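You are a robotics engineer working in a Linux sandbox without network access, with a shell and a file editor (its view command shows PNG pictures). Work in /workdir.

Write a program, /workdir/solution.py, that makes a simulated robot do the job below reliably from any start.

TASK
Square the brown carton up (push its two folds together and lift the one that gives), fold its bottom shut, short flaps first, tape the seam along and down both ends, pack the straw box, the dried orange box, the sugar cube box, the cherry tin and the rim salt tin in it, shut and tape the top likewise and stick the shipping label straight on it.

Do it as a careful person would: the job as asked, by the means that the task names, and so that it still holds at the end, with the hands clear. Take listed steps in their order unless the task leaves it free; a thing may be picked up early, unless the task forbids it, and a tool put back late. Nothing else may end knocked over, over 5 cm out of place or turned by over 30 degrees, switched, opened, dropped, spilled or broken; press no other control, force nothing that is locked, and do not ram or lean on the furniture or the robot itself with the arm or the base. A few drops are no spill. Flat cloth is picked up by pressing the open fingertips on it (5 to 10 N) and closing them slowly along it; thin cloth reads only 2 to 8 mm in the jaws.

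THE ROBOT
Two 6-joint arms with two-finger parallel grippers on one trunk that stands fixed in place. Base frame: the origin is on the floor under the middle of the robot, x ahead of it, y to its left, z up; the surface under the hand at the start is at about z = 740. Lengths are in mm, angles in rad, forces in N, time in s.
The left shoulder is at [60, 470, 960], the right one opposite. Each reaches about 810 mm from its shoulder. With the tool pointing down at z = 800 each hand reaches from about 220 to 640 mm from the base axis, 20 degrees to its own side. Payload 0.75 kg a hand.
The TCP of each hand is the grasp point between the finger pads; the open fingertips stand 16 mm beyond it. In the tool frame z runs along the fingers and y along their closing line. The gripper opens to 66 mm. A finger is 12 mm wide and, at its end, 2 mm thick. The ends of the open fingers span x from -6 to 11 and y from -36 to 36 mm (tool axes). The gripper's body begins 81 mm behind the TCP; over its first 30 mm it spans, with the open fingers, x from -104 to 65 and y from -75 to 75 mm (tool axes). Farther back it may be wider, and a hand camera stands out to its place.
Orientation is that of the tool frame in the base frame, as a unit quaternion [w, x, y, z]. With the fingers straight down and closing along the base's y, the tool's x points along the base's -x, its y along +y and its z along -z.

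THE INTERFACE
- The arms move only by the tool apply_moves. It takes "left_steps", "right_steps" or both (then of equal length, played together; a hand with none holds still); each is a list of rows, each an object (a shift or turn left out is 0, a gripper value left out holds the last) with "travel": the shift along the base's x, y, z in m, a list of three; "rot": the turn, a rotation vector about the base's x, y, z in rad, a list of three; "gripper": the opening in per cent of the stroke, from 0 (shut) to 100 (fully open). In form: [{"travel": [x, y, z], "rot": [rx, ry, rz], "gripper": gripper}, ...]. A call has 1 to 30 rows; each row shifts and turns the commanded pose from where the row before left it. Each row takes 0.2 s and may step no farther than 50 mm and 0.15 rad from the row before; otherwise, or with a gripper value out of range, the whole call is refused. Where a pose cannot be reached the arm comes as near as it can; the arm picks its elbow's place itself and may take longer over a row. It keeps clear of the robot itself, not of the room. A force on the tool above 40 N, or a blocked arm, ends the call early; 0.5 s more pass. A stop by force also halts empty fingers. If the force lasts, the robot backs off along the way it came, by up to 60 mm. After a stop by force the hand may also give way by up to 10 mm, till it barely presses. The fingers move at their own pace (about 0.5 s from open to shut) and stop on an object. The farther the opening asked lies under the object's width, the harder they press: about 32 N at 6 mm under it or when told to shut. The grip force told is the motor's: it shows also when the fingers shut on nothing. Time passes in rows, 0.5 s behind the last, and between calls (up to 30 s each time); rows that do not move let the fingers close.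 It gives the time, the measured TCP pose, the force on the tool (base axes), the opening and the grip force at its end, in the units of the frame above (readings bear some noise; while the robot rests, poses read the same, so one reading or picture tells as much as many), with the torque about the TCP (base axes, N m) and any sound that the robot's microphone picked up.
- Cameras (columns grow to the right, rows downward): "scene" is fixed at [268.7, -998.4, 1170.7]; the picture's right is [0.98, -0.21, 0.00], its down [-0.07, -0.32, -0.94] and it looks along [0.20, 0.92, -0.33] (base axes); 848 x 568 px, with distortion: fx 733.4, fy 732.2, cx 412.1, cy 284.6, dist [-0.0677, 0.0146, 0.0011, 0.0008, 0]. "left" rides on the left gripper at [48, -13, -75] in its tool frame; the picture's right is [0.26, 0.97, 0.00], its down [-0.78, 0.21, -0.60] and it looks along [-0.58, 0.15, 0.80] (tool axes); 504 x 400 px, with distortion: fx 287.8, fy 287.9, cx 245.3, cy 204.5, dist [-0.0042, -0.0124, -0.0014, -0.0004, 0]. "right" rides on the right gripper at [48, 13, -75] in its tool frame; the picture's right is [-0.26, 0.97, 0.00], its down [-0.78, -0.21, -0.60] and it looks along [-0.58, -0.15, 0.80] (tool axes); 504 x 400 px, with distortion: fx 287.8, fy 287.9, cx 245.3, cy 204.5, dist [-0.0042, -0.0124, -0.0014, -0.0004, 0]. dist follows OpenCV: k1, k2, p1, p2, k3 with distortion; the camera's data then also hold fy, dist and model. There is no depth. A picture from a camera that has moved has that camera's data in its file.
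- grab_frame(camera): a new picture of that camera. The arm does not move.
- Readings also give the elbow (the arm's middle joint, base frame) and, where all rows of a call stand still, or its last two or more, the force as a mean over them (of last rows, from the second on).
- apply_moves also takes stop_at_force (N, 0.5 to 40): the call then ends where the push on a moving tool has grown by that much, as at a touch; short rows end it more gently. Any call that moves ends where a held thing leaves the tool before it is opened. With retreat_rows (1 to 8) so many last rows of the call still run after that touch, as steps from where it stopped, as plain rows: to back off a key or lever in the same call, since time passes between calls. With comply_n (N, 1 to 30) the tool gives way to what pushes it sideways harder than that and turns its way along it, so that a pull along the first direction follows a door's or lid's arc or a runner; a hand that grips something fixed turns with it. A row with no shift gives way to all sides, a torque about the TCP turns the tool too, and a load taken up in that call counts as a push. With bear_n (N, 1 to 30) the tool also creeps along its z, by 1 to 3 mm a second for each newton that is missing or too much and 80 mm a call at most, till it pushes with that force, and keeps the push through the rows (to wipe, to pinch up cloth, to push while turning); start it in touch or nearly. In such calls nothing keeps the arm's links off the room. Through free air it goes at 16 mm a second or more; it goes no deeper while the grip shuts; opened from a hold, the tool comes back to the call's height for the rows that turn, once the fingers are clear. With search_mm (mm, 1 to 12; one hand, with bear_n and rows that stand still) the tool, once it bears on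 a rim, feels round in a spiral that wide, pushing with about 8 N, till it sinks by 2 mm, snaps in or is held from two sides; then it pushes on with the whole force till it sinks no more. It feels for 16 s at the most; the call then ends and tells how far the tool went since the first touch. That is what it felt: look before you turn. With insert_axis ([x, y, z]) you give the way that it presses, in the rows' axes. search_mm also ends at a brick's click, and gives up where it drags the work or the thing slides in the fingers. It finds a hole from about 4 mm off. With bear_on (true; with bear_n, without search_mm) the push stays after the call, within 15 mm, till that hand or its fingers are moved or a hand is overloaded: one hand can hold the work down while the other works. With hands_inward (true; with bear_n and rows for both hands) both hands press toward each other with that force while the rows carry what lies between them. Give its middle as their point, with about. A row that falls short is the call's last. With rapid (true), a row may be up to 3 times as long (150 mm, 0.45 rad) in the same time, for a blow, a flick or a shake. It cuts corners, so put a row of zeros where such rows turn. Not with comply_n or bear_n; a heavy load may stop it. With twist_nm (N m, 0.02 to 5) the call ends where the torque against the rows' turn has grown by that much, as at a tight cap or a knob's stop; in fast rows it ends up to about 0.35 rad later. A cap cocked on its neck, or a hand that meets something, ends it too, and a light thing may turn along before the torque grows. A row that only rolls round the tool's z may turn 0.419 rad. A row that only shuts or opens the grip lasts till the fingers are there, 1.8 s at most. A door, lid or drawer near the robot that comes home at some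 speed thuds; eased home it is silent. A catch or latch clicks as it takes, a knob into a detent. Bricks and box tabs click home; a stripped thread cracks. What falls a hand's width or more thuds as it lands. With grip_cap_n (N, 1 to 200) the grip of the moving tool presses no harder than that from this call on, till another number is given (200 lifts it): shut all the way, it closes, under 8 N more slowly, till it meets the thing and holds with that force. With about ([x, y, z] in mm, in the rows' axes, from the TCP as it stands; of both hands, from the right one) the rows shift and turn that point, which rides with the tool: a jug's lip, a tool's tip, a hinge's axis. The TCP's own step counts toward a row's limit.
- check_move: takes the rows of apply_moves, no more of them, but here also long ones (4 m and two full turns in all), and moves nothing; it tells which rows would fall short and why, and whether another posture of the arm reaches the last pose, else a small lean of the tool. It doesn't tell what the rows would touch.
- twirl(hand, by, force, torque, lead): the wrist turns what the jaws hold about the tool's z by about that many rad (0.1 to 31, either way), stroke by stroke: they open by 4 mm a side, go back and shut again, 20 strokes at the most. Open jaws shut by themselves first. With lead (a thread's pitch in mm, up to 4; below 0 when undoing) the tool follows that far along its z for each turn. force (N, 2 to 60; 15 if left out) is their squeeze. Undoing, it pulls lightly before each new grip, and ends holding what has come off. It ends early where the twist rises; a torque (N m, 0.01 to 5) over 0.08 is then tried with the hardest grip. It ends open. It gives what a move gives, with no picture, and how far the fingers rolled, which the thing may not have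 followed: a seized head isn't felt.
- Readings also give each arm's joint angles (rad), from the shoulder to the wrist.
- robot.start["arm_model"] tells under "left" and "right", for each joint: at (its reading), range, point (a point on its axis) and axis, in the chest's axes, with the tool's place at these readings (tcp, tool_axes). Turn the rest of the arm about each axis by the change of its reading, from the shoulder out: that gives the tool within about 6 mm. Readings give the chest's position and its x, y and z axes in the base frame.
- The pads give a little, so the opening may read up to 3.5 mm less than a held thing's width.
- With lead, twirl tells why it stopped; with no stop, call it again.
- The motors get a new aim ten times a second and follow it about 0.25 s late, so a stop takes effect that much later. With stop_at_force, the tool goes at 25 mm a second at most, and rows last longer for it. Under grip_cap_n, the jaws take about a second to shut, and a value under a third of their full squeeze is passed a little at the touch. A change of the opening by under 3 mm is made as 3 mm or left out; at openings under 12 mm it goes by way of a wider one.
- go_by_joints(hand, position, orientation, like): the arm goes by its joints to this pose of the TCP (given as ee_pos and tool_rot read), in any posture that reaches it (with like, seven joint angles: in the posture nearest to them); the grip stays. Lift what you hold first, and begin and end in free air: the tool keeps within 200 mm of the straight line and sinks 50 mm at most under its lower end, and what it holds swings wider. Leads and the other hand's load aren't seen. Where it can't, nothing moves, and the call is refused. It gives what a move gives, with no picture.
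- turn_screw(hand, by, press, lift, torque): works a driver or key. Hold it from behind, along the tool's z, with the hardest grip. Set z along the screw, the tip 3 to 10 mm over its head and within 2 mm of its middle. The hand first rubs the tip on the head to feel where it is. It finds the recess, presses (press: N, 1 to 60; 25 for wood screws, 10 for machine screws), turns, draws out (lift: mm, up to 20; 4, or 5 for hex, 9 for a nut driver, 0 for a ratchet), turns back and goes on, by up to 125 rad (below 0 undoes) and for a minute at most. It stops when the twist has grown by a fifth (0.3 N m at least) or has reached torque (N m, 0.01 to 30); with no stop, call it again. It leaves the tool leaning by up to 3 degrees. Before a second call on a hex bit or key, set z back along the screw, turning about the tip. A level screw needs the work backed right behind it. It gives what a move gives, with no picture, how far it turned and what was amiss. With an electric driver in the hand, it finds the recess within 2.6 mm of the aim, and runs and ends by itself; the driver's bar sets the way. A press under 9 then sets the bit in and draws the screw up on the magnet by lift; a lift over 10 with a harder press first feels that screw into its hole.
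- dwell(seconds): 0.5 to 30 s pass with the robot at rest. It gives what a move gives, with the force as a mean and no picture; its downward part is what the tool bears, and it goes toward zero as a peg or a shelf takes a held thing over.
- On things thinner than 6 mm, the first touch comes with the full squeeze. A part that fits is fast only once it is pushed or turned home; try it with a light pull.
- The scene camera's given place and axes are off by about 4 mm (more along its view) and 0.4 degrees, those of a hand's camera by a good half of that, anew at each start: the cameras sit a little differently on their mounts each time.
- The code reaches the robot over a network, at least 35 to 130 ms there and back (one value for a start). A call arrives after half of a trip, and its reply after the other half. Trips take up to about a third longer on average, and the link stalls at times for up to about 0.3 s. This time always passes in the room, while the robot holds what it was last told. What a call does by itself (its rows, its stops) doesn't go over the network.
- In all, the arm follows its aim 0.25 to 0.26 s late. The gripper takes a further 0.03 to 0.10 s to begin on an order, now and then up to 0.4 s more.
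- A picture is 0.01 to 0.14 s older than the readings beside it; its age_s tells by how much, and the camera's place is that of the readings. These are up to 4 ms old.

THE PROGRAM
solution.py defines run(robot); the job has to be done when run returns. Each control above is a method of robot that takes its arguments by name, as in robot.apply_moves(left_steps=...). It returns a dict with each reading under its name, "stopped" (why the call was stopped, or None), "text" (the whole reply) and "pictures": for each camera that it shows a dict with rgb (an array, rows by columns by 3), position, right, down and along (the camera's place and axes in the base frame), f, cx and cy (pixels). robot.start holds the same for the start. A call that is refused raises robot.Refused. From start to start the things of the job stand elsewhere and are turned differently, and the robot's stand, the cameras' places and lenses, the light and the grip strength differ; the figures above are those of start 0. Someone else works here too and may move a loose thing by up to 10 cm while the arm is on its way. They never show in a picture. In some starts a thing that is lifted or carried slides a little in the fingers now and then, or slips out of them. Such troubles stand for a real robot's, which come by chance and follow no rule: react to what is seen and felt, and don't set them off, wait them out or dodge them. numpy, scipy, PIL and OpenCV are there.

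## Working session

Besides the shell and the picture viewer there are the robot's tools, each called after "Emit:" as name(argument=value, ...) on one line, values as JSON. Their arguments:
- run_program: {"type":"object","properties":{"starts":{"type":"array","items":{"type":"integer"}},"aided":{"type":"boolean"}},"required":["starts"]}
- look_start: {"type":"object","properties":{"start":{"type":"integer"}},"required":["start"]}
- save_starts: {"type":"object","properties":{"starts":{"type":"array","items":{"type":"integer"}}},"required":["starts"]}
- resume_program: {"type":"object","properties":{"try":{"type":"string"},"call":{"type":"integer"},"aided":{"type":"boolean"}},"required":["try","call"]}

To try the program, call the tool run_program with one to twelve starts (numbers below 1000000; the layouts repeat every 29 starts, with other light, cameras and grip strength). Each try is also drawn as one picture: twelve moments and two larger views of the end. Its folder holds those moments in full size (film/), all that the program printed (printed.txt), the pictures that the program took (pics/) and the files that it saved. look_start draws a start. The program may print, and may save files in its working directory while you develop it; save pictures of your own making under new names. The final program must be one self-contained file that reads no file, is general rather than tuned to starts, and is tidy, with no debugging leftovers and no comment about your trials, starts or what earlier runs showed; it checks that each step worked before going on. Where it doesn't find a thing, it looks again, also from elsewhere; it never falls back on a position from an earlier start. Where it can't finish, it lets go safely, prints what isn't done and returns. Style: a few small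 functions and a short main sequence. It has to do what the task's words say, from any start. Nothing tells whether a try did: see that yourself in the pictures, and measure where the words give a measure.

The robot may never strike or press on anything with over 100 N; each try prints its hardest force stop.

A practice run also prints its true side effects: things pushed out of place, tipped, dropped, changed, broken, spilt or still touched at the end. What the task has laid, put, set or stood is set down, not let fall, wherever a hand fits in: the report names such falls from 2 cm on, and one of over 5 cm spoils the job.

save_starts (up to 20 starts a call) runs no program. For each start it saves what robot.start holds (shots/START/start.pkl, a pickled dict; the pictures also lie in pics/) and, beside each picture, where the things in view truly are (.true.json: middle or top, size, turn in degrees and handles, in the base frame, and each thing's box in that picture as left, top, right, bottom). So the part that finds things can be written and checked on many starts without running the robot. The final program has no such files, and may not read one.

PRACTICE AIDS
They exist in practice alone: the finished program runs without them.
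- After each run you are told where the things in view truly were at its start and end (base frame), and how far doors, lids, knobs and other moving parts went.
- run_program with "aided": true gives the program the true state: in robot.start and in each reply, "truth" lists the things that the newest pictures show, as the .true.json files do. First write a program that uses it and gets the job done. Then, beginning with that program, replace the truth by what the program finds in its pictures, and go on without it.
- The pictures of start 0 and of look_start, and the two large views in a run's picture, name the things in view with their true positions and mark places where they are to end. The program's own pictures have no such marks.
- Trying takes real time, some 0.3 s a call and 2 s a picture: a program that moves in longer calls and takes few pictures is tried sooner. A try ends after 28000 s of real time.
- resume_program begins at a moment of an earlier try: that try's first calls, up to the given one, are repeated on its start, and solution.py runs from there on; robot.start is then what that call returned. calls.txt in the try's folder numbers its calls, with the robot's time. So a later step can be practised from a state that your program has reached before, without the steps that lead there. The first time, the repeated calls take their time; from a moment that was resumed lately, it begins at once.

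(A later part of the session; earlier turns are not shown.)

```bash
cd /workdir; cat steps.py; cat gun.py; cat dev.py; cat solution.py
```

```text
from core import *


# ---------------------------------------------------------------- squaring the carton and standing it up

def pusher(contact, push, lean, up=Z):
    """The fingers side by side, their tips at contact, leaning from -up towards push."""
    axes = axes_from(push * sin(lean) - up * cos(lean), x=push * cos(lean) + up * sin(lean))
    return pose(contact, axes) @ pose((-np.interp(lean, (80, 100), (8.6, -1.2)), 0, -16))


def level(degrees):
    return vec(cos(degrees), sin(degrees), 0)


def bearing(v):
    return np.degrees(np.arctan2(v[1], v[0]))


def at_left_fold(arm, fold, square, press, lift=0, lean=24):
    """The shut fingers against the left fold, or so much higher on the wall."""
    contact = apply(fold, (0, -press, lift + np.interp(square, (25, 45), (6, 9))))
    push = min(bearing(-fold[:3, 1]), bearing(contact - arm.shoulder) - 30)
    return pusher(contact, level(push), lean + np.interp(square, (60, 85), (0, 5)))


def at_right_fold(fold, square, press, hover=10):
    """One finger behind the right fold; the other is higher, and comes over the carton as that opens."""
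    tilt, swivel = np.interp(square, (25, 45, 85, 120), (20, 30, 30, 22)), np.interp(square, (45, 85), (-90, -35))
    below = STROKE * sin(tilt) - BOARD - hover
    corner = vec(0, -LENGTH - WIDTH * cos(square) - BOARD * sin(square), BOARD + WIDTH * sin(square))
    tip = corner + vec(0, press + below * min(cos(square) / sin(square), np.interp(square, (45, 65), (-0.2, 0.2))), -below)
    axes = turn(Z, swivel) @ turn(X, tilt) @ turn(Y, np.interp(square, (85, 120), (5, -20))) @ turn(X, 180)
    return fold @ pose(tip, axes) @ pose((1.2, -STROKE / 2, -16))


def both(rig, pairs, **options):
    return rig.move(dict(zip(rig.arms, zip(*pairs))), **options)


def stretch(arm, tool):
    return np.linalg.norm(apply(tool, -Z * HAND) - arm.shoulder)


def square_up(rig, flat):
    """Push the folds together, lifting the right one, and go so far past square that it springs back to it."""
    left, right = rig.arms

    def fold(square, slide):
        return flat @ pose(Y * ((LENGTH + WIDTH) / 2 - slide * np.interp(cos(square), (cos(85), cos(35)), (1, 0))))

    def hands(square, press):
        return at_left_fold(left, fold(square, slide), square, press), at_right_fold(fold(square, slide), square, press)

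    slide = min(range(40, 171, 10), key=lambda by: max(stretch(left, at_left_fold(left, fold(85, by), 85, 0)),
                                                       stretch(right, at_right_fold(fold(85, by), 135, 0))))
    start, end, wide = fold(2, 0), fold(85, slide), hands(2, -7)
    inside = at_left_fold(left, start, 2, 15, 12), shifted(wide[1], Z * 15)
    rig.swing({arm: arm.solve(shifted(tool, Z * 120), arm.q) for arm, tool in zip(rig.arms, inside)}, {left: 0})
    both(rig, [inside])
    rig.go(left, at_left_fold(left, start, 2, -16, 12), at_left_fold(left, start, 2, -8, 9), speed=40)
    rig.settle(left, right)
    both(rig, [wide], speed=50)
    both(rig, [hands(*stage) for stage in ((2, 8), (6, 25), (10, 25))], speed=25); rig.angles('10')
    both(rig, [hands(square, 25) for square in (15, 20, 25)], speed=40); rig.angles('25')
    both(rig, [hands(a, np.interp(a, (25, 45), (25, 3))) for a in range(30, 86, 5)], speed=70); rig.angles('85')
    rig.go(right, at_right_fold(end, 85, 2, -7), speed=40); rig.angles('held'); rig.show('', right)
    rig.go(left, at_left_fold(left, end, 85, -7, 4), at_left_fold(left, end, 85, 0, 45, 44), speed=60); rig.angles('left up')
    both(rig, [(at_left_fold(left, end, a, 50 * cos(a) - 2, 45, 44), at_right_fold(end, a, 3, -7))
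               for a in range(90, 106, 5)], speed=50); rig.angles('105'); rig.show()
    rig.go(left, shifted(left.goal, flat[:3, 1] * 130 + Z * 100)); rig.angles('left off')
    for r in ((110,115,120),(125,130,135)):
        rig.go(right, *(at_right_fold(end, a, 0, -7) for a in r), speed=70); rig.angles(str(r[-1])); rig.show('', right)
    rig.call('dwell', seconds=10)
    rig.go(right, *(at_right_fold(end, a, -2, -3) for a in range(130, 89, -5)), speed=70); rig.angles('90')
    rig.go(right, at_right_fold(end, 90, -10, 60), speed=40); rig.angles('free')
    return end @ pose((0, -LENGTH / 2, BOARD + WIDTH / 2), LYING)


def on_wall(carton, normal, up, lean, gap=0, at=(0, 0, 0)):
    """The open fingertips on the wall with this outward normal, the hand leaning towards up (carton's axes)."""
    reach = abs(normal @ vec(LENGTH, WIDTH, 0)) / 2 + BOARD + gap
    return carton @ pusher(normal * reach + at, -normal, lean, up)


def turn_over(rig, start, end, normal, at, via=()):
    """Press the carton between both hands, which hold only when nearly level, and set it down as end."""
    up = unit(between(start, via[0], 1)[2, :3] if via else start[2, :3] + end[2, :3])

    def hands(carton, gap=0):
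        return [on_wall(carton, normal * arm.side, up, 77, gap, at) for arm in rig.arms]

    def squeeze(carton, force):
        return {arm: carton[:3, :3] @ normal * -arm.side * force for arm in rig.arms}

    def raised(carton):
        return shifted(carton, Z * (TABLE + 180 - carton[2, 3]))

    wide = hands(start, 25)
    rig.swing({arm: arm.solve(shifted(tool, Z * 150), arm.q) for arm, tool in zip(rig.arms, wide)},
              {arm: STROKE for arm in rig.arms}); rig.angles('above')
    both(rig, [wide, hands(start, 10)])
    rig.settle(*rig.arms); rig.angles('near')
    both(rig, [hands(start)], speed=30)
    rig.bear(squeeze(start, 13)); rig.angles('grip'); rig.show()
    both(rig, [hands(raised(start))], speed=80); rig.angles('lifted')
    for a, b in zip((start, *via), (*via, end)):
        both(rig, [hands(between(raised(a), raised(b), t)) for t in np.linspace(0, 1, 10)[1:]], loads=squeeze(b, 13))
        rig.angles('turned'); rig.show()
    both(rig, [hands(shifted(end, -Z * 2))], speed=50); rig.angles('down'); rig.show()
    rig.bear(squeeze(end, 0))
    both(rig, [hands(end, 25), [shifted(tool, Z * 170) for tool in hands(end, 40)]]); rig.angles('free')


def standing(x, y, heading, height):
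    """The carton's middle, x towards its left end and z up."""
    return on_table(x, y, heading + 90, height)


ON_FLAPS, ON_BOTTOM = HINGE_HEIGHTS[0] + FLAP, HINGE_HEIGHTS[0] + BOARD / 2


def ease(arm, poses, branch=1):
    """How far (rad, or dm of reach) the arm stays from its limits on the way through these poses."""
    margin, last = 1, None
    for tool in poses:
        found = [q for q in arm.solutions(tool, 0) if q[4] * branch > 0]
        if not found or last is not None and np.abs(found[0] - last).max() > 2:
            return -1
        last = found[0]
        margin = min(margin, (605 - stretch(arm, tool)) / 100, abs(last[4]) - 0.1,
                     *(last - arm.offset - LOW), *(HIGH - last + arm.offset))
    return margin


def easiest(arm, ways, enough=0.3, branch=1):
    """The first of these lists of poses that the arm follows with ease, or else the easiest."""
    return max(ways, key=lambda poses: min(enough, ease(arm, poses, branch)))


def higher(arm, tool, height):
    """So much higher, and nearer to the shoulder where the arm would not reach."""
    out = apply(tool, -Z * HAND) + Z * height - arm.shoulder
    excess = np.linalg.norm(out[:2]) - np.sqrt(max(598 ** 2 - out[2] ** 2, 0))
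    return shifted(tool, Z * height - unit(out * (1, 1, 0)) * max(excess, 0))


def above(rig, tools, height=120, grips=None):
    rig.swing({arm: arm.solve(higher(arm, tool, height), parked(arm)) for arm, tool in tools.items()}, grips)


def hinge_of(carton, normal):
    """The middle of the upper hinge of the wall with this outward normal (carton's axes)."""
    return apply(carton, normal * (abs(normal @ vec(LENGTH, WIDTH, 0)) + BOARD) / 2 + Z * HINGE_HEIGHTS[int(abs(normal[0]))])


def on_flap(carton, normal, angle, axes, radius=62, gap=0):
    """The shut fingertips on the outer face of a flap that is folded in by this angle."""
    outward = carton[:3, :3] @ normal
    face = outward * cos(angle) + Z * sin(angle)
    contact = hinge_of(carton, normal) + (Z * cos(angle) - outward * sin(angle)) * radius + face * (BOARD / 2 + gap)
    return pose(contact, axes) @ pose((-3.7 + 4.9 * np.clip(4 * face @ axes[:, 0], -1, 1), 0, -16))


def folding(arm, carton, normal, angles, leans=(20, 10)):
    """The poses by which a hand comes to a flap and folds it in through these angles."""
    inward = carton[:3, :3] @ -normal
    aside = np.cross(Z, inward)
    aside = aside * np.sign(aside @ (carton[:3, 3] - arm.shoulder))

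    def way(lean, along, roll):
        axes = axes_from(inward * sin(lean) + aside * sin(along) - Z * cos(lean) * cos(along), x=inward * roll)
        start = on_flap(carton, normal, angles[0], axes, gap=22)
        return [shifted(start, Z * 50), start] + [on_flap(carton, normal, a, axes) for a in angles]

    return easiest(arm, [way(lean, along, roll) for along in (0, 15, 30, 42) for lean in leans for roll in (1, -1)])


def fold_together(rig, ways):
    """Opposed pushes, so that the carton doesn't slide."""
    above(rig, {arm: way[0] for arm, way in ways.items()}, 0, {arm: 0 for arm in rig.arms}); rig.angles('above')
    rig.move({arm: way[1:2] for arm, way in ways.items()})
    rig.settle(*rig.arms); rig.angles('near')
    rig.move({arm: way[2:6] for arm, way in ways.items()}, speed=70); rig.angles('fold')
    rig.move({arm: way[6:10] for arm, way in ways.items()}, speed=70); rig.angles('fold')
    rig.move({arm: way[10:] for arm, way in ways.items()}, speed=70); rig.angles('fold')


def fold_short_flaps(rig, carton, angle):
    """Fold them so far in that they stay nearly shut."""
    ways = {arm: folding(arm, carton, X * arm.side, np.linspace(0, angle, 15)) for arm in rig.arms}
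    fold_together(rig, ways)
    rig.call("dwell", seconds=5)
    rig.move({arm: [way[-4], way[-6], higher(arm, way[-6], 130)] for arm, way in ways.items()}); rig.angles('off')


def wedge(arm, carton):
    """The poses by which the open fingers go between the short flaps, and so hold both down."""
    along, across = carton[:3, 0], carton[:3, 1]

    def way(lean):
        axes = axes_from(-across * sin(20) - along * sin(lean) - Z * cos(20) * cos(lean), x=across)
        tips = carton[:3, 3] - across * 17 - along * 0.6 * lean + Z * (HINGE_HEIGHTS[1] - 19 - 0.2 * lean)
        tool = pose(tips, axes) @ pose((-3.7, 0, -16))
        return [shifted(tool, Z * 60) @ pose(-Z * 60), shifted(tool, Z * 50), tool]

    return easiest(arm, [way(lean) for lean in (0, 15, 28)])


def dragging(arm, carton, along):
    """The poses by which level fingers, lying on a long flap's edge, draw it shut in steps of 5 degrees."""
    inward = carton[:3, 1] * arm.side

    def way(askew):
        def on_edge(angle):
            edge = hinge_of(carton, Y * -arm.side) + carton[:3, 0] * along + (Z * cos(angle) + inward * sin(angle)) * FLAP
            axes = pusher(edge, turn(Z, askew) @ inward, np.interp(angle, (10, 45, 90), (82, 73, 63)))[:3, :3]
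            return pose(edge + Z * BOARD / 2 * sin(angle), axes) @ pose((8, 0, 8))

        shutting = [on_edge(angle) for angle in range(0, 91, 5)]
        return [shifted(shutting[0], Z * 50), shifted(shutting[0], Z * 12), *shutting]

    return easiest(arm, [way(askew) for askew in (20, 35, 50)])


def fold_long_flaps(rig, carton):
    """Shut one over the short flaps, then the other. The left hand stays on the seam."""
    left, right = rig.arms
    hold, first, second = wedge(right, carton), dragging(left, carton, 90), dragging(right, carton, -40)
    above(rig, {right: hold[0], left: first[0]}, 0, {right: STROKE, left: 0}); rig.angles('above')
    rig.move({right: hold[1:2], left: first[1:2]})
    rig.settle(left, right)
    rig.go(right, hold[2], speed=60); rig.angles('wedged')
    press(rig, left, first[2], 9)
    rig.go(left, *first[3:10], speed=50); rig.angles('drag'); rig.show('', left)
    rig.go(right, hold[1], hold[0])
    rig.go(left, *first[10:], speed=50); rig.angles('first shut'); rig.show('', left)
    helping = pose(apply(carton, (-30, -18, ON_BOTTOM)), hold[2][:3, :3]) @ pose((-8.6, 0, -16))
    rig.go(right, shifted(helping, Z * 12), grip=20)
    press(rig, right, helping, 7); rig.angles('helping'); rig.show()
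    aside = shifted(first[-1], carton[:3, 1] * -42)
    lift(rig, left)
    rig.go(left, shifted(aside, Z * 14))
    press(rig, left, aside, 7); rig.angles('aside'); rig.show('', left)
    lift(rig, right, 130)
    above(rig, {right: second[0]}, 0, {right: 0})
    rig.go(right, second[1])
    press(rig, right, second[2], 9)
    rig.go(right, *second[3:10], speed=50); rig.angles('drag'); rig.show('', right); rig.snap()
    rig.go(right, *second[10:], speed=50); rig.angles('second shut'); rig.show('', right)
    lift(rig, left); rig.angles('left off')
    rig.go(left, shifted(holding_seam(carton, 50), Z * 14))
    press(rig, left, holding_seam(carton, 50), 12); rig.angles('clamped'); rig.show('', left); rig.snap()
    lift(rig, right, 120)
    rig.angles('off'); rig.show('', left)


def holding_seam(carton, along):
    """The left hand lying low, its fingertips over the seam."""
    return pusher(apply(carton, (along, 10, ON_BOTTOM)), turn(Z, 30) @ carton[:3, 1], 66)


def press(rig, arm, tool, force):
    """From just above, come down on something and push on it."""
    rig.settle(arm, within=2)
    rig.go(arm, tool, speed=25)
    rig.bear({arm: -Z * force}, 3)


def lift(rig, arm, height=14):
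    rig.bear({arm: 0 * Z}, 2)
    rig.go(arm, higher(arm, arm.goal, min(height, 40)), higher(arm, arm.goal, height))


def swivel(rig, start, end):
    """Pinch a standing flap and slide the carton round by it."""
    def way(arm, along, lean, roll):
        axes = turn(Y, lean) @ turn(Z, roll) @ DOWN
        grip = inverse(start) @ pose(hinge_of(start, Y * -arm.side), start[:3, :3]) @ pose((along, 0, FLAP - 35), axes)
        held = [between(start, end, t) @ grip for t in np.linspace(0, 1, 7)]
        return [shifted(held[0], Z * 70), *held, shifted(held[-1], Z * 70)]

    options = [(arm, easiest(arm, [way(arm, along, lean, roll) for lean in (0, 20, -20, 35, -35)
                                   for along in (0, 45, -45, 90, -90) for roll in (0, 180)])) for arm in rig.arms]
    arm, poses = max(options, key=lambda option: ease(*option))
    above(rig, {arm: poses[0]}, 0, {arm: 40})
    rig.go(arm, poses[1])
    rig.settle(arm)
    rig.grip(arm, 0); rig.angles('pinched'); rig.show('', arm)
    rig.go(arm, *poses[2:-1], speed=90)
    rig.settle(arm); rig.angles('swivelled')
    rig.grip(arm, 40)
    rig.go(arm, poses[-1]); rig.angles('let go')
from dev import *
from steps import *
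ROLLER=vec(142,-50,0)
def gun_at(roller,s,psi):
    u=-Z*cos(psi)-s*sin(psi); w=np.cross(Z,s)
    return pose(roller,axes_from(w,x=u))@pose(-ROLLER)
def gs(g,tag=''):
    t=g.truth['red tape gun']; R=g.right
    print(g.n,tag,'gun',t['centre'],t['yaw'],t['tilt'],'in hand',np.round(apply(inverse(R.tool),np.array([t['centre'],t['handles'][0]])+(4,-2,0))).tolist() if 'red tape gun' in g.seen else None,{k:g.truth[k] for k in g.seen if 'tape' in k and 'gun' not in k})
def held(g):
    T=g.truth['red tape gun']; p=apply(inverse(g.right.tool),np.array([T['centre'],T['handles'][0]])+(4,-2,0)); d=p[0]-p[1]
    beta=np.degrees(np.arctan2(d[2],d[0])); u=unit(d*(1,0,1))
    return inverse(pose((p[0][0],-17,p[0][2]),np.column_stack([u,-Y,np.cross(u,-Y)]))),beta
def dense(key,step=25):
    out=[key[0]]
    for a,b in zip(key,key[1:]):
        a,b=np.array(a,float),np.array(b,float); n=int(np.ceil(max(np.linalg.norm((b-a)[:2]),abs(b-a)[2]*3.3)/step))
        out+=[a+(b-a)*(i+1)/n for i in range(n)]
    return out
import pickle,sys,os
from core import *
np.set_printoptions(suppress=True,linewidth=200,precision=2)
class DevRig(Rig):
    n=0; verbose=True
    def __init__(s,robot):
        s.truth={}; s.mem={}; s.states={}; super().__init__(robot)
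    def take(s,r):
        s.seen=[]
        for t in r.get('truth') or []: s.truth[t['name']]=t; s.seen.append(t['name'])
        return super().take(r)
    def call(s,control,**k):
        r=super().call(control,**k); s.n+=1
        if control=='apply_moves':
            with open('load.pkl','ab') as f: pickle.dump([(a.name,a.q,a.true_joints(a.read),a.slack,s.force(a),np.array(r[a.name+'_wrist_torque'])) for a in s.arms],f)
        extra=[l for l in r['text'].split('\n') if not l.startswith(('stops so far','left_','right_','time_s','chest','left joints','right joints','pictures','truth'))]
        if extra and control!='grab_frame': print(f'  #{s.n} >>',extra)
        return r
    def show(s,tag='',*arms):
        for a in arms or s.arms:
            t,g=a.tool,a.goal
            print(f"#{s.n} {tag} {a.name[0]} p{np.round(t[:3,3]).astype(int)} e{np.round(t[:3,3]-g[:3,3],1)} er{np.round(np.degrees(rotvec(t[:3,:3]@g[:3,:3].T)),1)} F{np.round(s.force(a)).astype(int)} w{s.width(a)} q{np.round(a.read,1)}")
    def snap(s,cam='scene',tag=''):
        cam=getattr(cam,'name',cam)
        r=s.call('grab_frame',camera=cam); p=r['pictures'][cam]; name=f'p_{s.n:03d}{tag}_{cam}'
        cv2.imwrite(name+'.png',p['rgb'][:,:,::-1])
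        pickle.dump(dict(pic=p,truth=r.get('truth'),r={k:v for k,v in s.reply.items() if k not in('pictures','truth')},arms=s.arms,tones=s.tones),open(name+'.pkl','wb'))
        return p
    def look(s,arm=None,tag=''):
        name=arm.name if arm else 'scene'
        view=View(s.snap(name,tag),arm); s.tones.setdefault(name,view.balance(s.tones.get(name))); return view
    def angles(s,tag=''):
        t=s.truth; c=t.get('brown carton',{}); i=t.get('brown carton inside',{})
        short=lambda k:''.join(w[0] if w not in('back','bottom') else {'back':'k','bottom':'B'}[w] for w in k.split()[2:]).replace('tf','T').replace('Bf','B')
        print(f'#{s.n} {tag}','front' ,c.get('centre') if 'brown carton' in s.seen else None,c.get('yaw'),c.get('tilt'),'in',i.get('top'),i.get('yaw'),' '.join(f"{short(k)}={t[k]['now']:.{1 if 'wall' in k else 0}f}" for k in sorted(s.seen) if 'now' in t[k] and 'carton' in k and abs(t[k]['now'])>.9 and 'back wall' not in k))
    def mark(s,name):
        d={k:v for k,v in s.__dict__.items() if k not in('robot','reply','states')}
        s.states[name]=pickle.dumps(d); pickle.dump(s.states,open('marks.pkl','wb')); print(f'== mark {name} at call {s.n}')
    @classmethod
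    def resume(cls,robot,run,name):
        s=cls.__new__(cls); s.states=pickle.load(open(f'/workdir/runs/{run}/marks.pkl','rb'))
        s.__dict__.update(pickle.loads(s.states[name])); s.robot=robot
        for a in s.arms: a.adrift=getattr(a,'adrift',False); a.load=getattr(a,'load',np.zeros(3))
        s.take(robot.start); pickle.dump(s.states,open('marks.pkl','wb')); return s
DOWN=turn(Y,180)
def cal0(rig):
    rig.left.offset=np.radians([0.53,-0.1,0.1,-0.14,-2.0,0.3]); rig.left.mount=vec(3.8,1.4,-3.6,*np.radians([.19,-.43,0]))
    rig.right.offset=np.radians([1.48,0.0,-0.02,-3.08,-1.0,1.97]); rig.right.mount=vec(-1.9,-.2,2.5,*np.radians([-.25,-.15,0]))
    for a in rig.arms: rig.resync(a)
def viewpose(arm,eye,at,down):
    return pose(eye,axes_from(np.array(at,float)-eye,y=np.array(down,float)))@inverse(arm.camera)
def load(f):
    d=pickle.load(open(f,'rb')); cam=f.split('_')[-1][:-4]
    arm={'left':d['arms'][0],'right':d['arms'][1]}.get(cam); v=View(d['pic'],arm); v.d=d; v.balance(d.get('tones',{}).get(cam)); return v
def ortho(v,frame,ur,vr,s=3,grid=20,gamma=.55):
    """picture of the xy plane of frame; x to the right, y up"""
    u=np.arange(ur[0],ur[1],1/s); w=np.arange(vr[1],vr[0],-1/s); U,V=np.meshgrid(u,w)
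    uv=v.project(apply(frame,np.stack([U,V,0*U],-1))).astype(np.float32)
    im=cv2.remap(v.rgb[:,:,::-1],uv[...,0],uv[...,1],cv2.INTER_CUBIC); im=np.clip(255*(im/255.)**gamma,0,255).astype(np.uint8); o=im.copy()
    for a in range(int(np.ceil(ur[0]/grid))*grid,ur[1],grid):
        c=int((a-ur[0])*s); cv2.line(o,(c,0),(c,9999),(0,255,0),1); cv2.putText(im,str(a),(c+2,12),0,.4,(0,255,255),1)
    for a in range(int(np.ceil(vr[0]/grid))*grid,vr[1],grid):
        c=int((vr[1]-a)*s); cv2.line(o,(0,c),(9999,c),(0,255,0),1); cv2.putText(im,str(a),(2,c-2),0,.4,(0,255,255),1)
    return cv2.addWeighted(im,.75,o,.25,0)
import sys; sys.path.insert(0,'/workdir')
from gun import *
def run(robot):
    g=DevRig.resume(robot,'066_start0','long'); L,R=g.arms
    g.swing({R:parked(R)},{R:50}); g.snap(); last=None
    for u,w,roll,phi in((-44,-2,180,40),(-44,-2,180,0),(-40,-3,180,40),(-40,-3,180,0),(-48,-3,180,40),(-44,-2,0,0),(-44,-5,0,0),(-44,-2,0,40)):
        T=g.truth['red tape gun']; G=pose(np.array(T['centre'])+(4,-2,0),turn(Z,T['yaw']))
        d=min(0,-9-T['yaw']); G=G@pose((u,-17,0),turn(Z,d))@pose((-u,17,0))
        H=pose((u,-17,w),DOWN@turn(Z,roll)); t=G@H; c=vec(142,-62,-29)
        if roll!=last: g.go(R,higher(R,R.goal,60)); g.swing({R:R.solve(shifted(t,Z*150),R.q)}); last=roll
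        g.go(R,shifted(t,Z*45),grip=44); g.settle(R); g.go(R,t,speed=50); g.settle(R); g.grip(R,0); e=R.tool[:3,3]-t[:3,3]
        way=[G@pose(c,turn(Y,k*phi*.35)@turn(X,k*phi))@pose(-c)@H for k in (.25,.5,.75,1)] if phi else [shifted(t,Z*20)]
        g.go(R,*way,speed=50,loads={R:Z*3}); gs(g,'tipped')
        g.go(R,shifted(way[-1],Z*70),speed=70,loads={R:Z*5}); g.call('dwell',seconds=3); g.snap(); T=g.truth['red tape gun']
        p=apply(inverse(R.tool),np.array([T['centre'],T['handles'][0]])+(4,-2,0)); d=p[0]-p[1]
        print('==',u,w,roll,phi,np.round(e,1),g.width(R),'beta %.0f'%np.degrees(np.arctan2(d[2],abs(d[0]))),np.round(p).tolist(),np.round(R.tool[:3,3]-R.goal[:3,3],1))
        g.go(R,*way[::-1],shifted(t,Z*2),speed=50,loads={R:Z*0}); g.grip(R,44); g.go(R,shifted(t,Z*60)); g.snap()
```

```bash
cd /workdir; cat fake.py; cat t6.py; cat mont.py; ls runs | tail -15
```

```text
"""offline reach + collision check"""
from lay import *
def boxpts(lo,hi,n=(3,3,2)): return np.stack(np.meshgrid(*[np.linspace(a,b,k) for a,b,k in zip(lo,hi,n)],indexing='ij'),-1).reshape(-1,3)
def handpts(w):
    P=[boxpts((-22,-75,-105),(22,75,-78),(2,7,2)),boxpts((45,-30,-97),(65,30,-75),(2,3,2)),boxpts((-103,-22,-135),(-60,22,-98),(3,3,3)),boxpts((-30,-30,-200),(30,30,-105),(2,2,4))]
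    for s in(1,-1):
        for z,xs,t in((16,(-1.2,8.6),2),(-6,(-7,12.9),11.7),(-28,(-17,20),17),(-50,(-27,27),20),(-78,(-27,27),20)):
            P.append([(x,s*(w/2+y),z) for x in xs for y in(0,t)])
    return np.vstack(P)
def sd(P,M,size):
    q=np.abs(apply(inverse(M),P))-np.array(size)/2
    return np.linalg.norm(np.maximum(q,0),axis=-1)+np.minimum(q.max(-1),0)
def obstacles(i):
    t=truth(i); F=on_table(*flat(t)); O={}
    for k,v in t.items():
        if 'carton' in k or 'label' in k or 'gun' in k: continue
        O[k]=(pose(v['centre'],turn(Z,v['yaw'])),v['size'])
    l=t['shipping label']; M=pose(l['centre'],turn(Z,l['yaw']+90))
    O['label']=(M,(114,76,2)); O['feeder']=(M@pose((26,0,-38)),(106,100,74))
    G=F@pose((39,-313,29),turn(Z,5))
    if os.path.exists('/workdir/guns.pkl'):
        g=pickle.load(open('/workdir/guns.pkl','rb')).get(i)
        if g is not None: G=pose(g['centre'],turn(Z,g['yaw']))
    O['roll']=(G@pose((36.5,9.5,0)),(100,100,58)); O['handle']=(G@pose((-88,-17,0)),(130,20,36)); O['nose']=(G@pose((115,-35,0)),(80,56,58))
    O['platform']=(pose((32,0,683)),(300,1600,300)); O['table']=(pose((600,0,690)),(700,2000,100))
    O['leaflet']=(F@pose((215+45,-50,120),turn(Y,22)),(4,330,260))
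    return O,F,G
class Fake(Rig):
    def __init__(s,i):
        s.i=i; s.O,s.F,s.G=obstacles(i); s.left,s.right=s.arms=Arm('left',1),Arm('right',-1); s.mem={}; s.tag=''; s.near={}; s.skip=set(); s.worst={}; s.held={}
        for a in s.arms: a.q=a.read=parked(a); a.w=66
    def angles(s,tag=''): s.tag=tag or s.tag
    def show(s,*a): pass
    def snap(s,*a,**k): pass
    def mark(s,*a): pass
    def call(s,*a,**k): pass
    def settle(s,*a,**k): pass
    def jump(s,arm,q): arm.q=arm.read=q
    def width(s,arm): return arm.w
    def body(s,arm):
        T,pts,_=arm.chain(arm.q); sh,el,wr=pts[0],pts[2],pts[3]
        H=apply(T,handpts(arm.w)); A=np.vstack([np.linspace(wr,el,7),np.linspace(el,sh,6)[1:4]])
        if arm in s.held: H=np.vstack([H,apply(T,s.held[arm])])
        return np.vstack([H,A]),np.r_[np.zeros(len(H)),np.full(len(A),38)]
    def note(s,k,d):
        if d<s.near.get(k,(1e9,))[0]: s.near[k]=(d,s.tag)
    def play(s,tracks,grips=None,loads=None,**o):
        for a,w in (grips or {}).items(): a.w=w
        for i in range(max(map(len,tracks.values()))):
            for a,tr in tracks.items():
                q=tr[min(i,len(tr)-1)]; s.note(a.name[0]+'-jointstep',15-np.abs(q-a.q).max()*30); a.q=a.read=q
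                P,r=s.body(a)
                for k,(M,size) in s.O.items():
                    if k not in s.skip: s.note(a.name[0]+'-'+k,(sd(P,M,size)-r).min()+(10 if k=='table' else 0))
                s.note(a.name[0]+'-reach',605-np.linalg.norm(a.chain(q)[1][3]-a.shoulder))
                s.note(a.name[0]+'-range',np.degrees(min((q-LOW).min(),(HIGH-q).min())))
            (P,r),(Q,u)=s.body(s.left),s.body(s.right)
            s.note('arms',(np.linalg.norm(P[:,None]-Q,axis=2)-r[:,None]-u).min()-8)
        return True
def check(fn,layouts=range(29),lim=8,quiet=False):
    B={}
    for i in layouts:
        g=Fake(i)
        try: fn(g)
        except Failed as e: B.setdefault(f'FAIL@{g.tag}:{str(e)[:14]}',[]).append(str(i))
        for k,(d,t) in g.near.items():
            if d<lim: B.setdefault(f'{k}@{t}',[]).append(f'{i}:{d:.0f}')
    if not quiet:
        for k,v in B.items(): print('  ',k,' '.join(v[:12]),f'(+{len(v)-12})' if len(v)>12 else '')
    return B
from fake import *
from gun import *
R=Arm('right',-1)
key=[(-165,-55,-8),(-136,-55,-8),(-136,12,-8),(-110,12,5),(0,12,20),(124,12,45),(136,-50,50),(150,-55,15),(150,40,15)]
for (x,y,h) in ((427,-51,57),(470,-50,57),(470,-100,57),(470,0,57),(470,-50,40),(470,-50,75),(500,-50,57),(400,30,57)):
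 s=level(h+90); line=f'{x} {y:4d} {h}'
 for ztop in (930,846):
  c=vec(x,y,ztop); line+=' |'
  for beta in (-10,0,10,20,30,40,50):
    H=pose((-44,-17,-2),turn(Y,-beta)@DOWN@turn(Z,180))
    P=[gun_at(c+s*a+Z*z,s,psi)@H for a,z,psi in dense(key,8)]
    e=[ease(R,P,b) for b in(1,-1)]
    line+=f" {'+-'[np.argmax(e)]}{max(e):.2f}" if max(e)>-1 else '   .  '
 print(line)
import sys,glob,cv2,numpy as np,os
# mont.py run pattern cols scale
run=sorted(glob.glob(f'/workdir/runs/{sys.argv[1]}*'))[-1] if sys.argv[1]!='last' else sorted(glob.glob('/workdir/runs/*'),key=os.path.getmtime)[-1]
fs=sorted(sum([glob.glob(f'{run}/{p}') for p in sys.argv[2].split(',')],[])); cols=int(sys.argv[3]); H=int(sys.argv[4])
ims=[]
for f in fs:
    im=cv2.imread(f); s=H/im.shape[0]
    im=cv2.resize(im,None,fx=s,fy=s,interpolation=cv2.INTER_CUBIC if s>1 else cv2.INTER_AREA)
    im=np.clip(255*(im/255.)**.75,0,255).astype(np.uint8)
    cv2.putText(im,os.path.basename(f)[:-4],(5,18),0,.6,(0,255,255),2); ims.append(im)
W=max(i.shape[1] for i in ims)
ims=[np.pad(i,((0,H-i.shape[0]),(0,W-i.shape[1]),(0,0))) for i in ims]
while len(ims)%cols: ims.append(ims[0]*0)
cv2.imwrite('/workdir/v/m.png',np.vstack([np.hstack(ims[i:i+cols]) for i in range(0,len(ims),cols)])); print(run,len(fs))
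055_start0
056_start0
057_start0
058_start0
059_start0
060_start0
061_start0
062_start0
063_start0
064_start0
065_start0
066_start0
067_start0
068_start0
069_start0
```

View /workdir/start0/pics/000_scene.png

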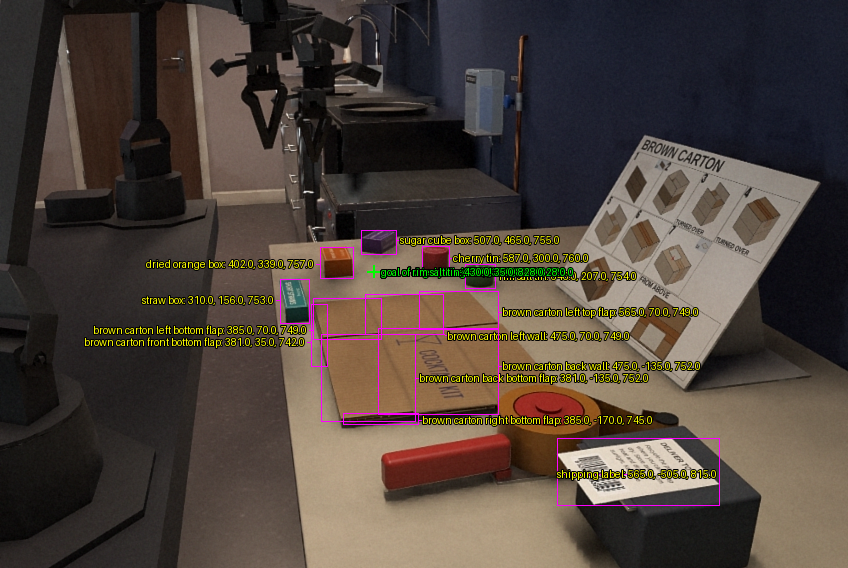

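```bash
cd /workdir; ls runs/067_start0 runs/067_start0/film | head -60; tail -30 runs/067_start0/printed.txt | cut -c1-260; python mont.py 067 'p_*.png' 3 400
```

```text
runs/067_start0:
calls.txt
film
film.png
load.pkl
marks.pkl
p_161_scene.pkl
p_161_scene.png
p_166_scene.pkl
p_166_scene.png
p_173_scene.pkl
p_173_scene.png
p_174_left.pkl
p_174_left.png
p_175_right.pkl
p_175_right.png
pics
printed.txt
solution.py

runs/067_start0/film:
00_225s.png
01_238s.png
02_252s.png
03_266s.png
04_280s.png
05_293s.png
06_293s.png
07_309s.png
08_316s.png
09_328s.png
10_335s.png
11_335s.png
#149  l p[385 -18 938] e[-0.5 -2.7  9.4] er[-1.6  0.5  0.9] F[ 0  0 14] w0.0 q[0.7 0.5 1.7 1.7 0.8 1.1]
158 before gun [514.0, -363.0, 769.0] 5.0 0 in hand [[40.0, -27.0, -5.0], [-48.0, 10.0, 2.0]] {}
#159 grip r p[ 474 -386  767] e[ 0.6  0.3 -0.1] er[-0.1 -0.3  0.2] F[-5 -1  2] w22.2 q[ 0.2  0.6  1.7  0.1  0.9 -2.9]
159  gun [515.0, -371.0, 769.0] -5.0 0 in hand [[43.0, -18.0, -6.0], [-49.0, 2.0, 2.0]] {}
#160 lift r p[ 472 -384  803] e[-1.8  2.3 -3.7] er[-0.   0.2  1.3] F[  0   1 -10] w21.8 q[ 0.2  0.5  1.7  0.1  1.  -2.9]
160  gun [515.0, -369.0, 797.0] -5.0 11 in hand [[46.0, -17.0, 2.0], [-47.0, 1.0, -8.0]] {}
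162  gun [512.0, -372.0, 936.0] -7.0 36 in hand [[45.0, -16.0, 22.0], [-35.0, 1.0, -25.0]] {}
165  gun [611.0, -536.0, 1125.0] -6.0 109 in hand [[46.0, -17.0, 22.0], [-34.0, -1.0, -27.0]] {}
#167 jumped r p[ 612 -423 1208] e[ 0.6 -0.3 -0.8] er[ 0.4  0.5 -0.3] F[-8 -1 -4] w21.8 q[-0.   0.   1.7 -1.3 -0.2  1.4]
167  gun [629.0, -426.0, 1158.0] 27.0 117 in hand [[47.0, -16.0, 22.0], [-33.0, 1.0, -26.0]] {}
#172 start r p[ 608 -166 1059] e[ 0.2 -0.3 -0.2] er[ 0.1 -0.1 -0.1] F[  3   2 -11] w21.8 q[ 0.3  0.5  1.6 -1.1 -0.8  1. ]
172  gun [626.0, -155.0, 1012.0] 66.0 118 in hand [[45.0, -17.0, 22.0], [-35.0, 0.0, -26.0]] {}
#172  front [376.0, -121.0, 876.0] -33.0 90 in [423.0, -48.0, 921.0] -33.0 kB=90 fB=90 lB=90 lw=87.7 rB=90
== mark gun at call 175
/workdir/runs/067_start0 5
```

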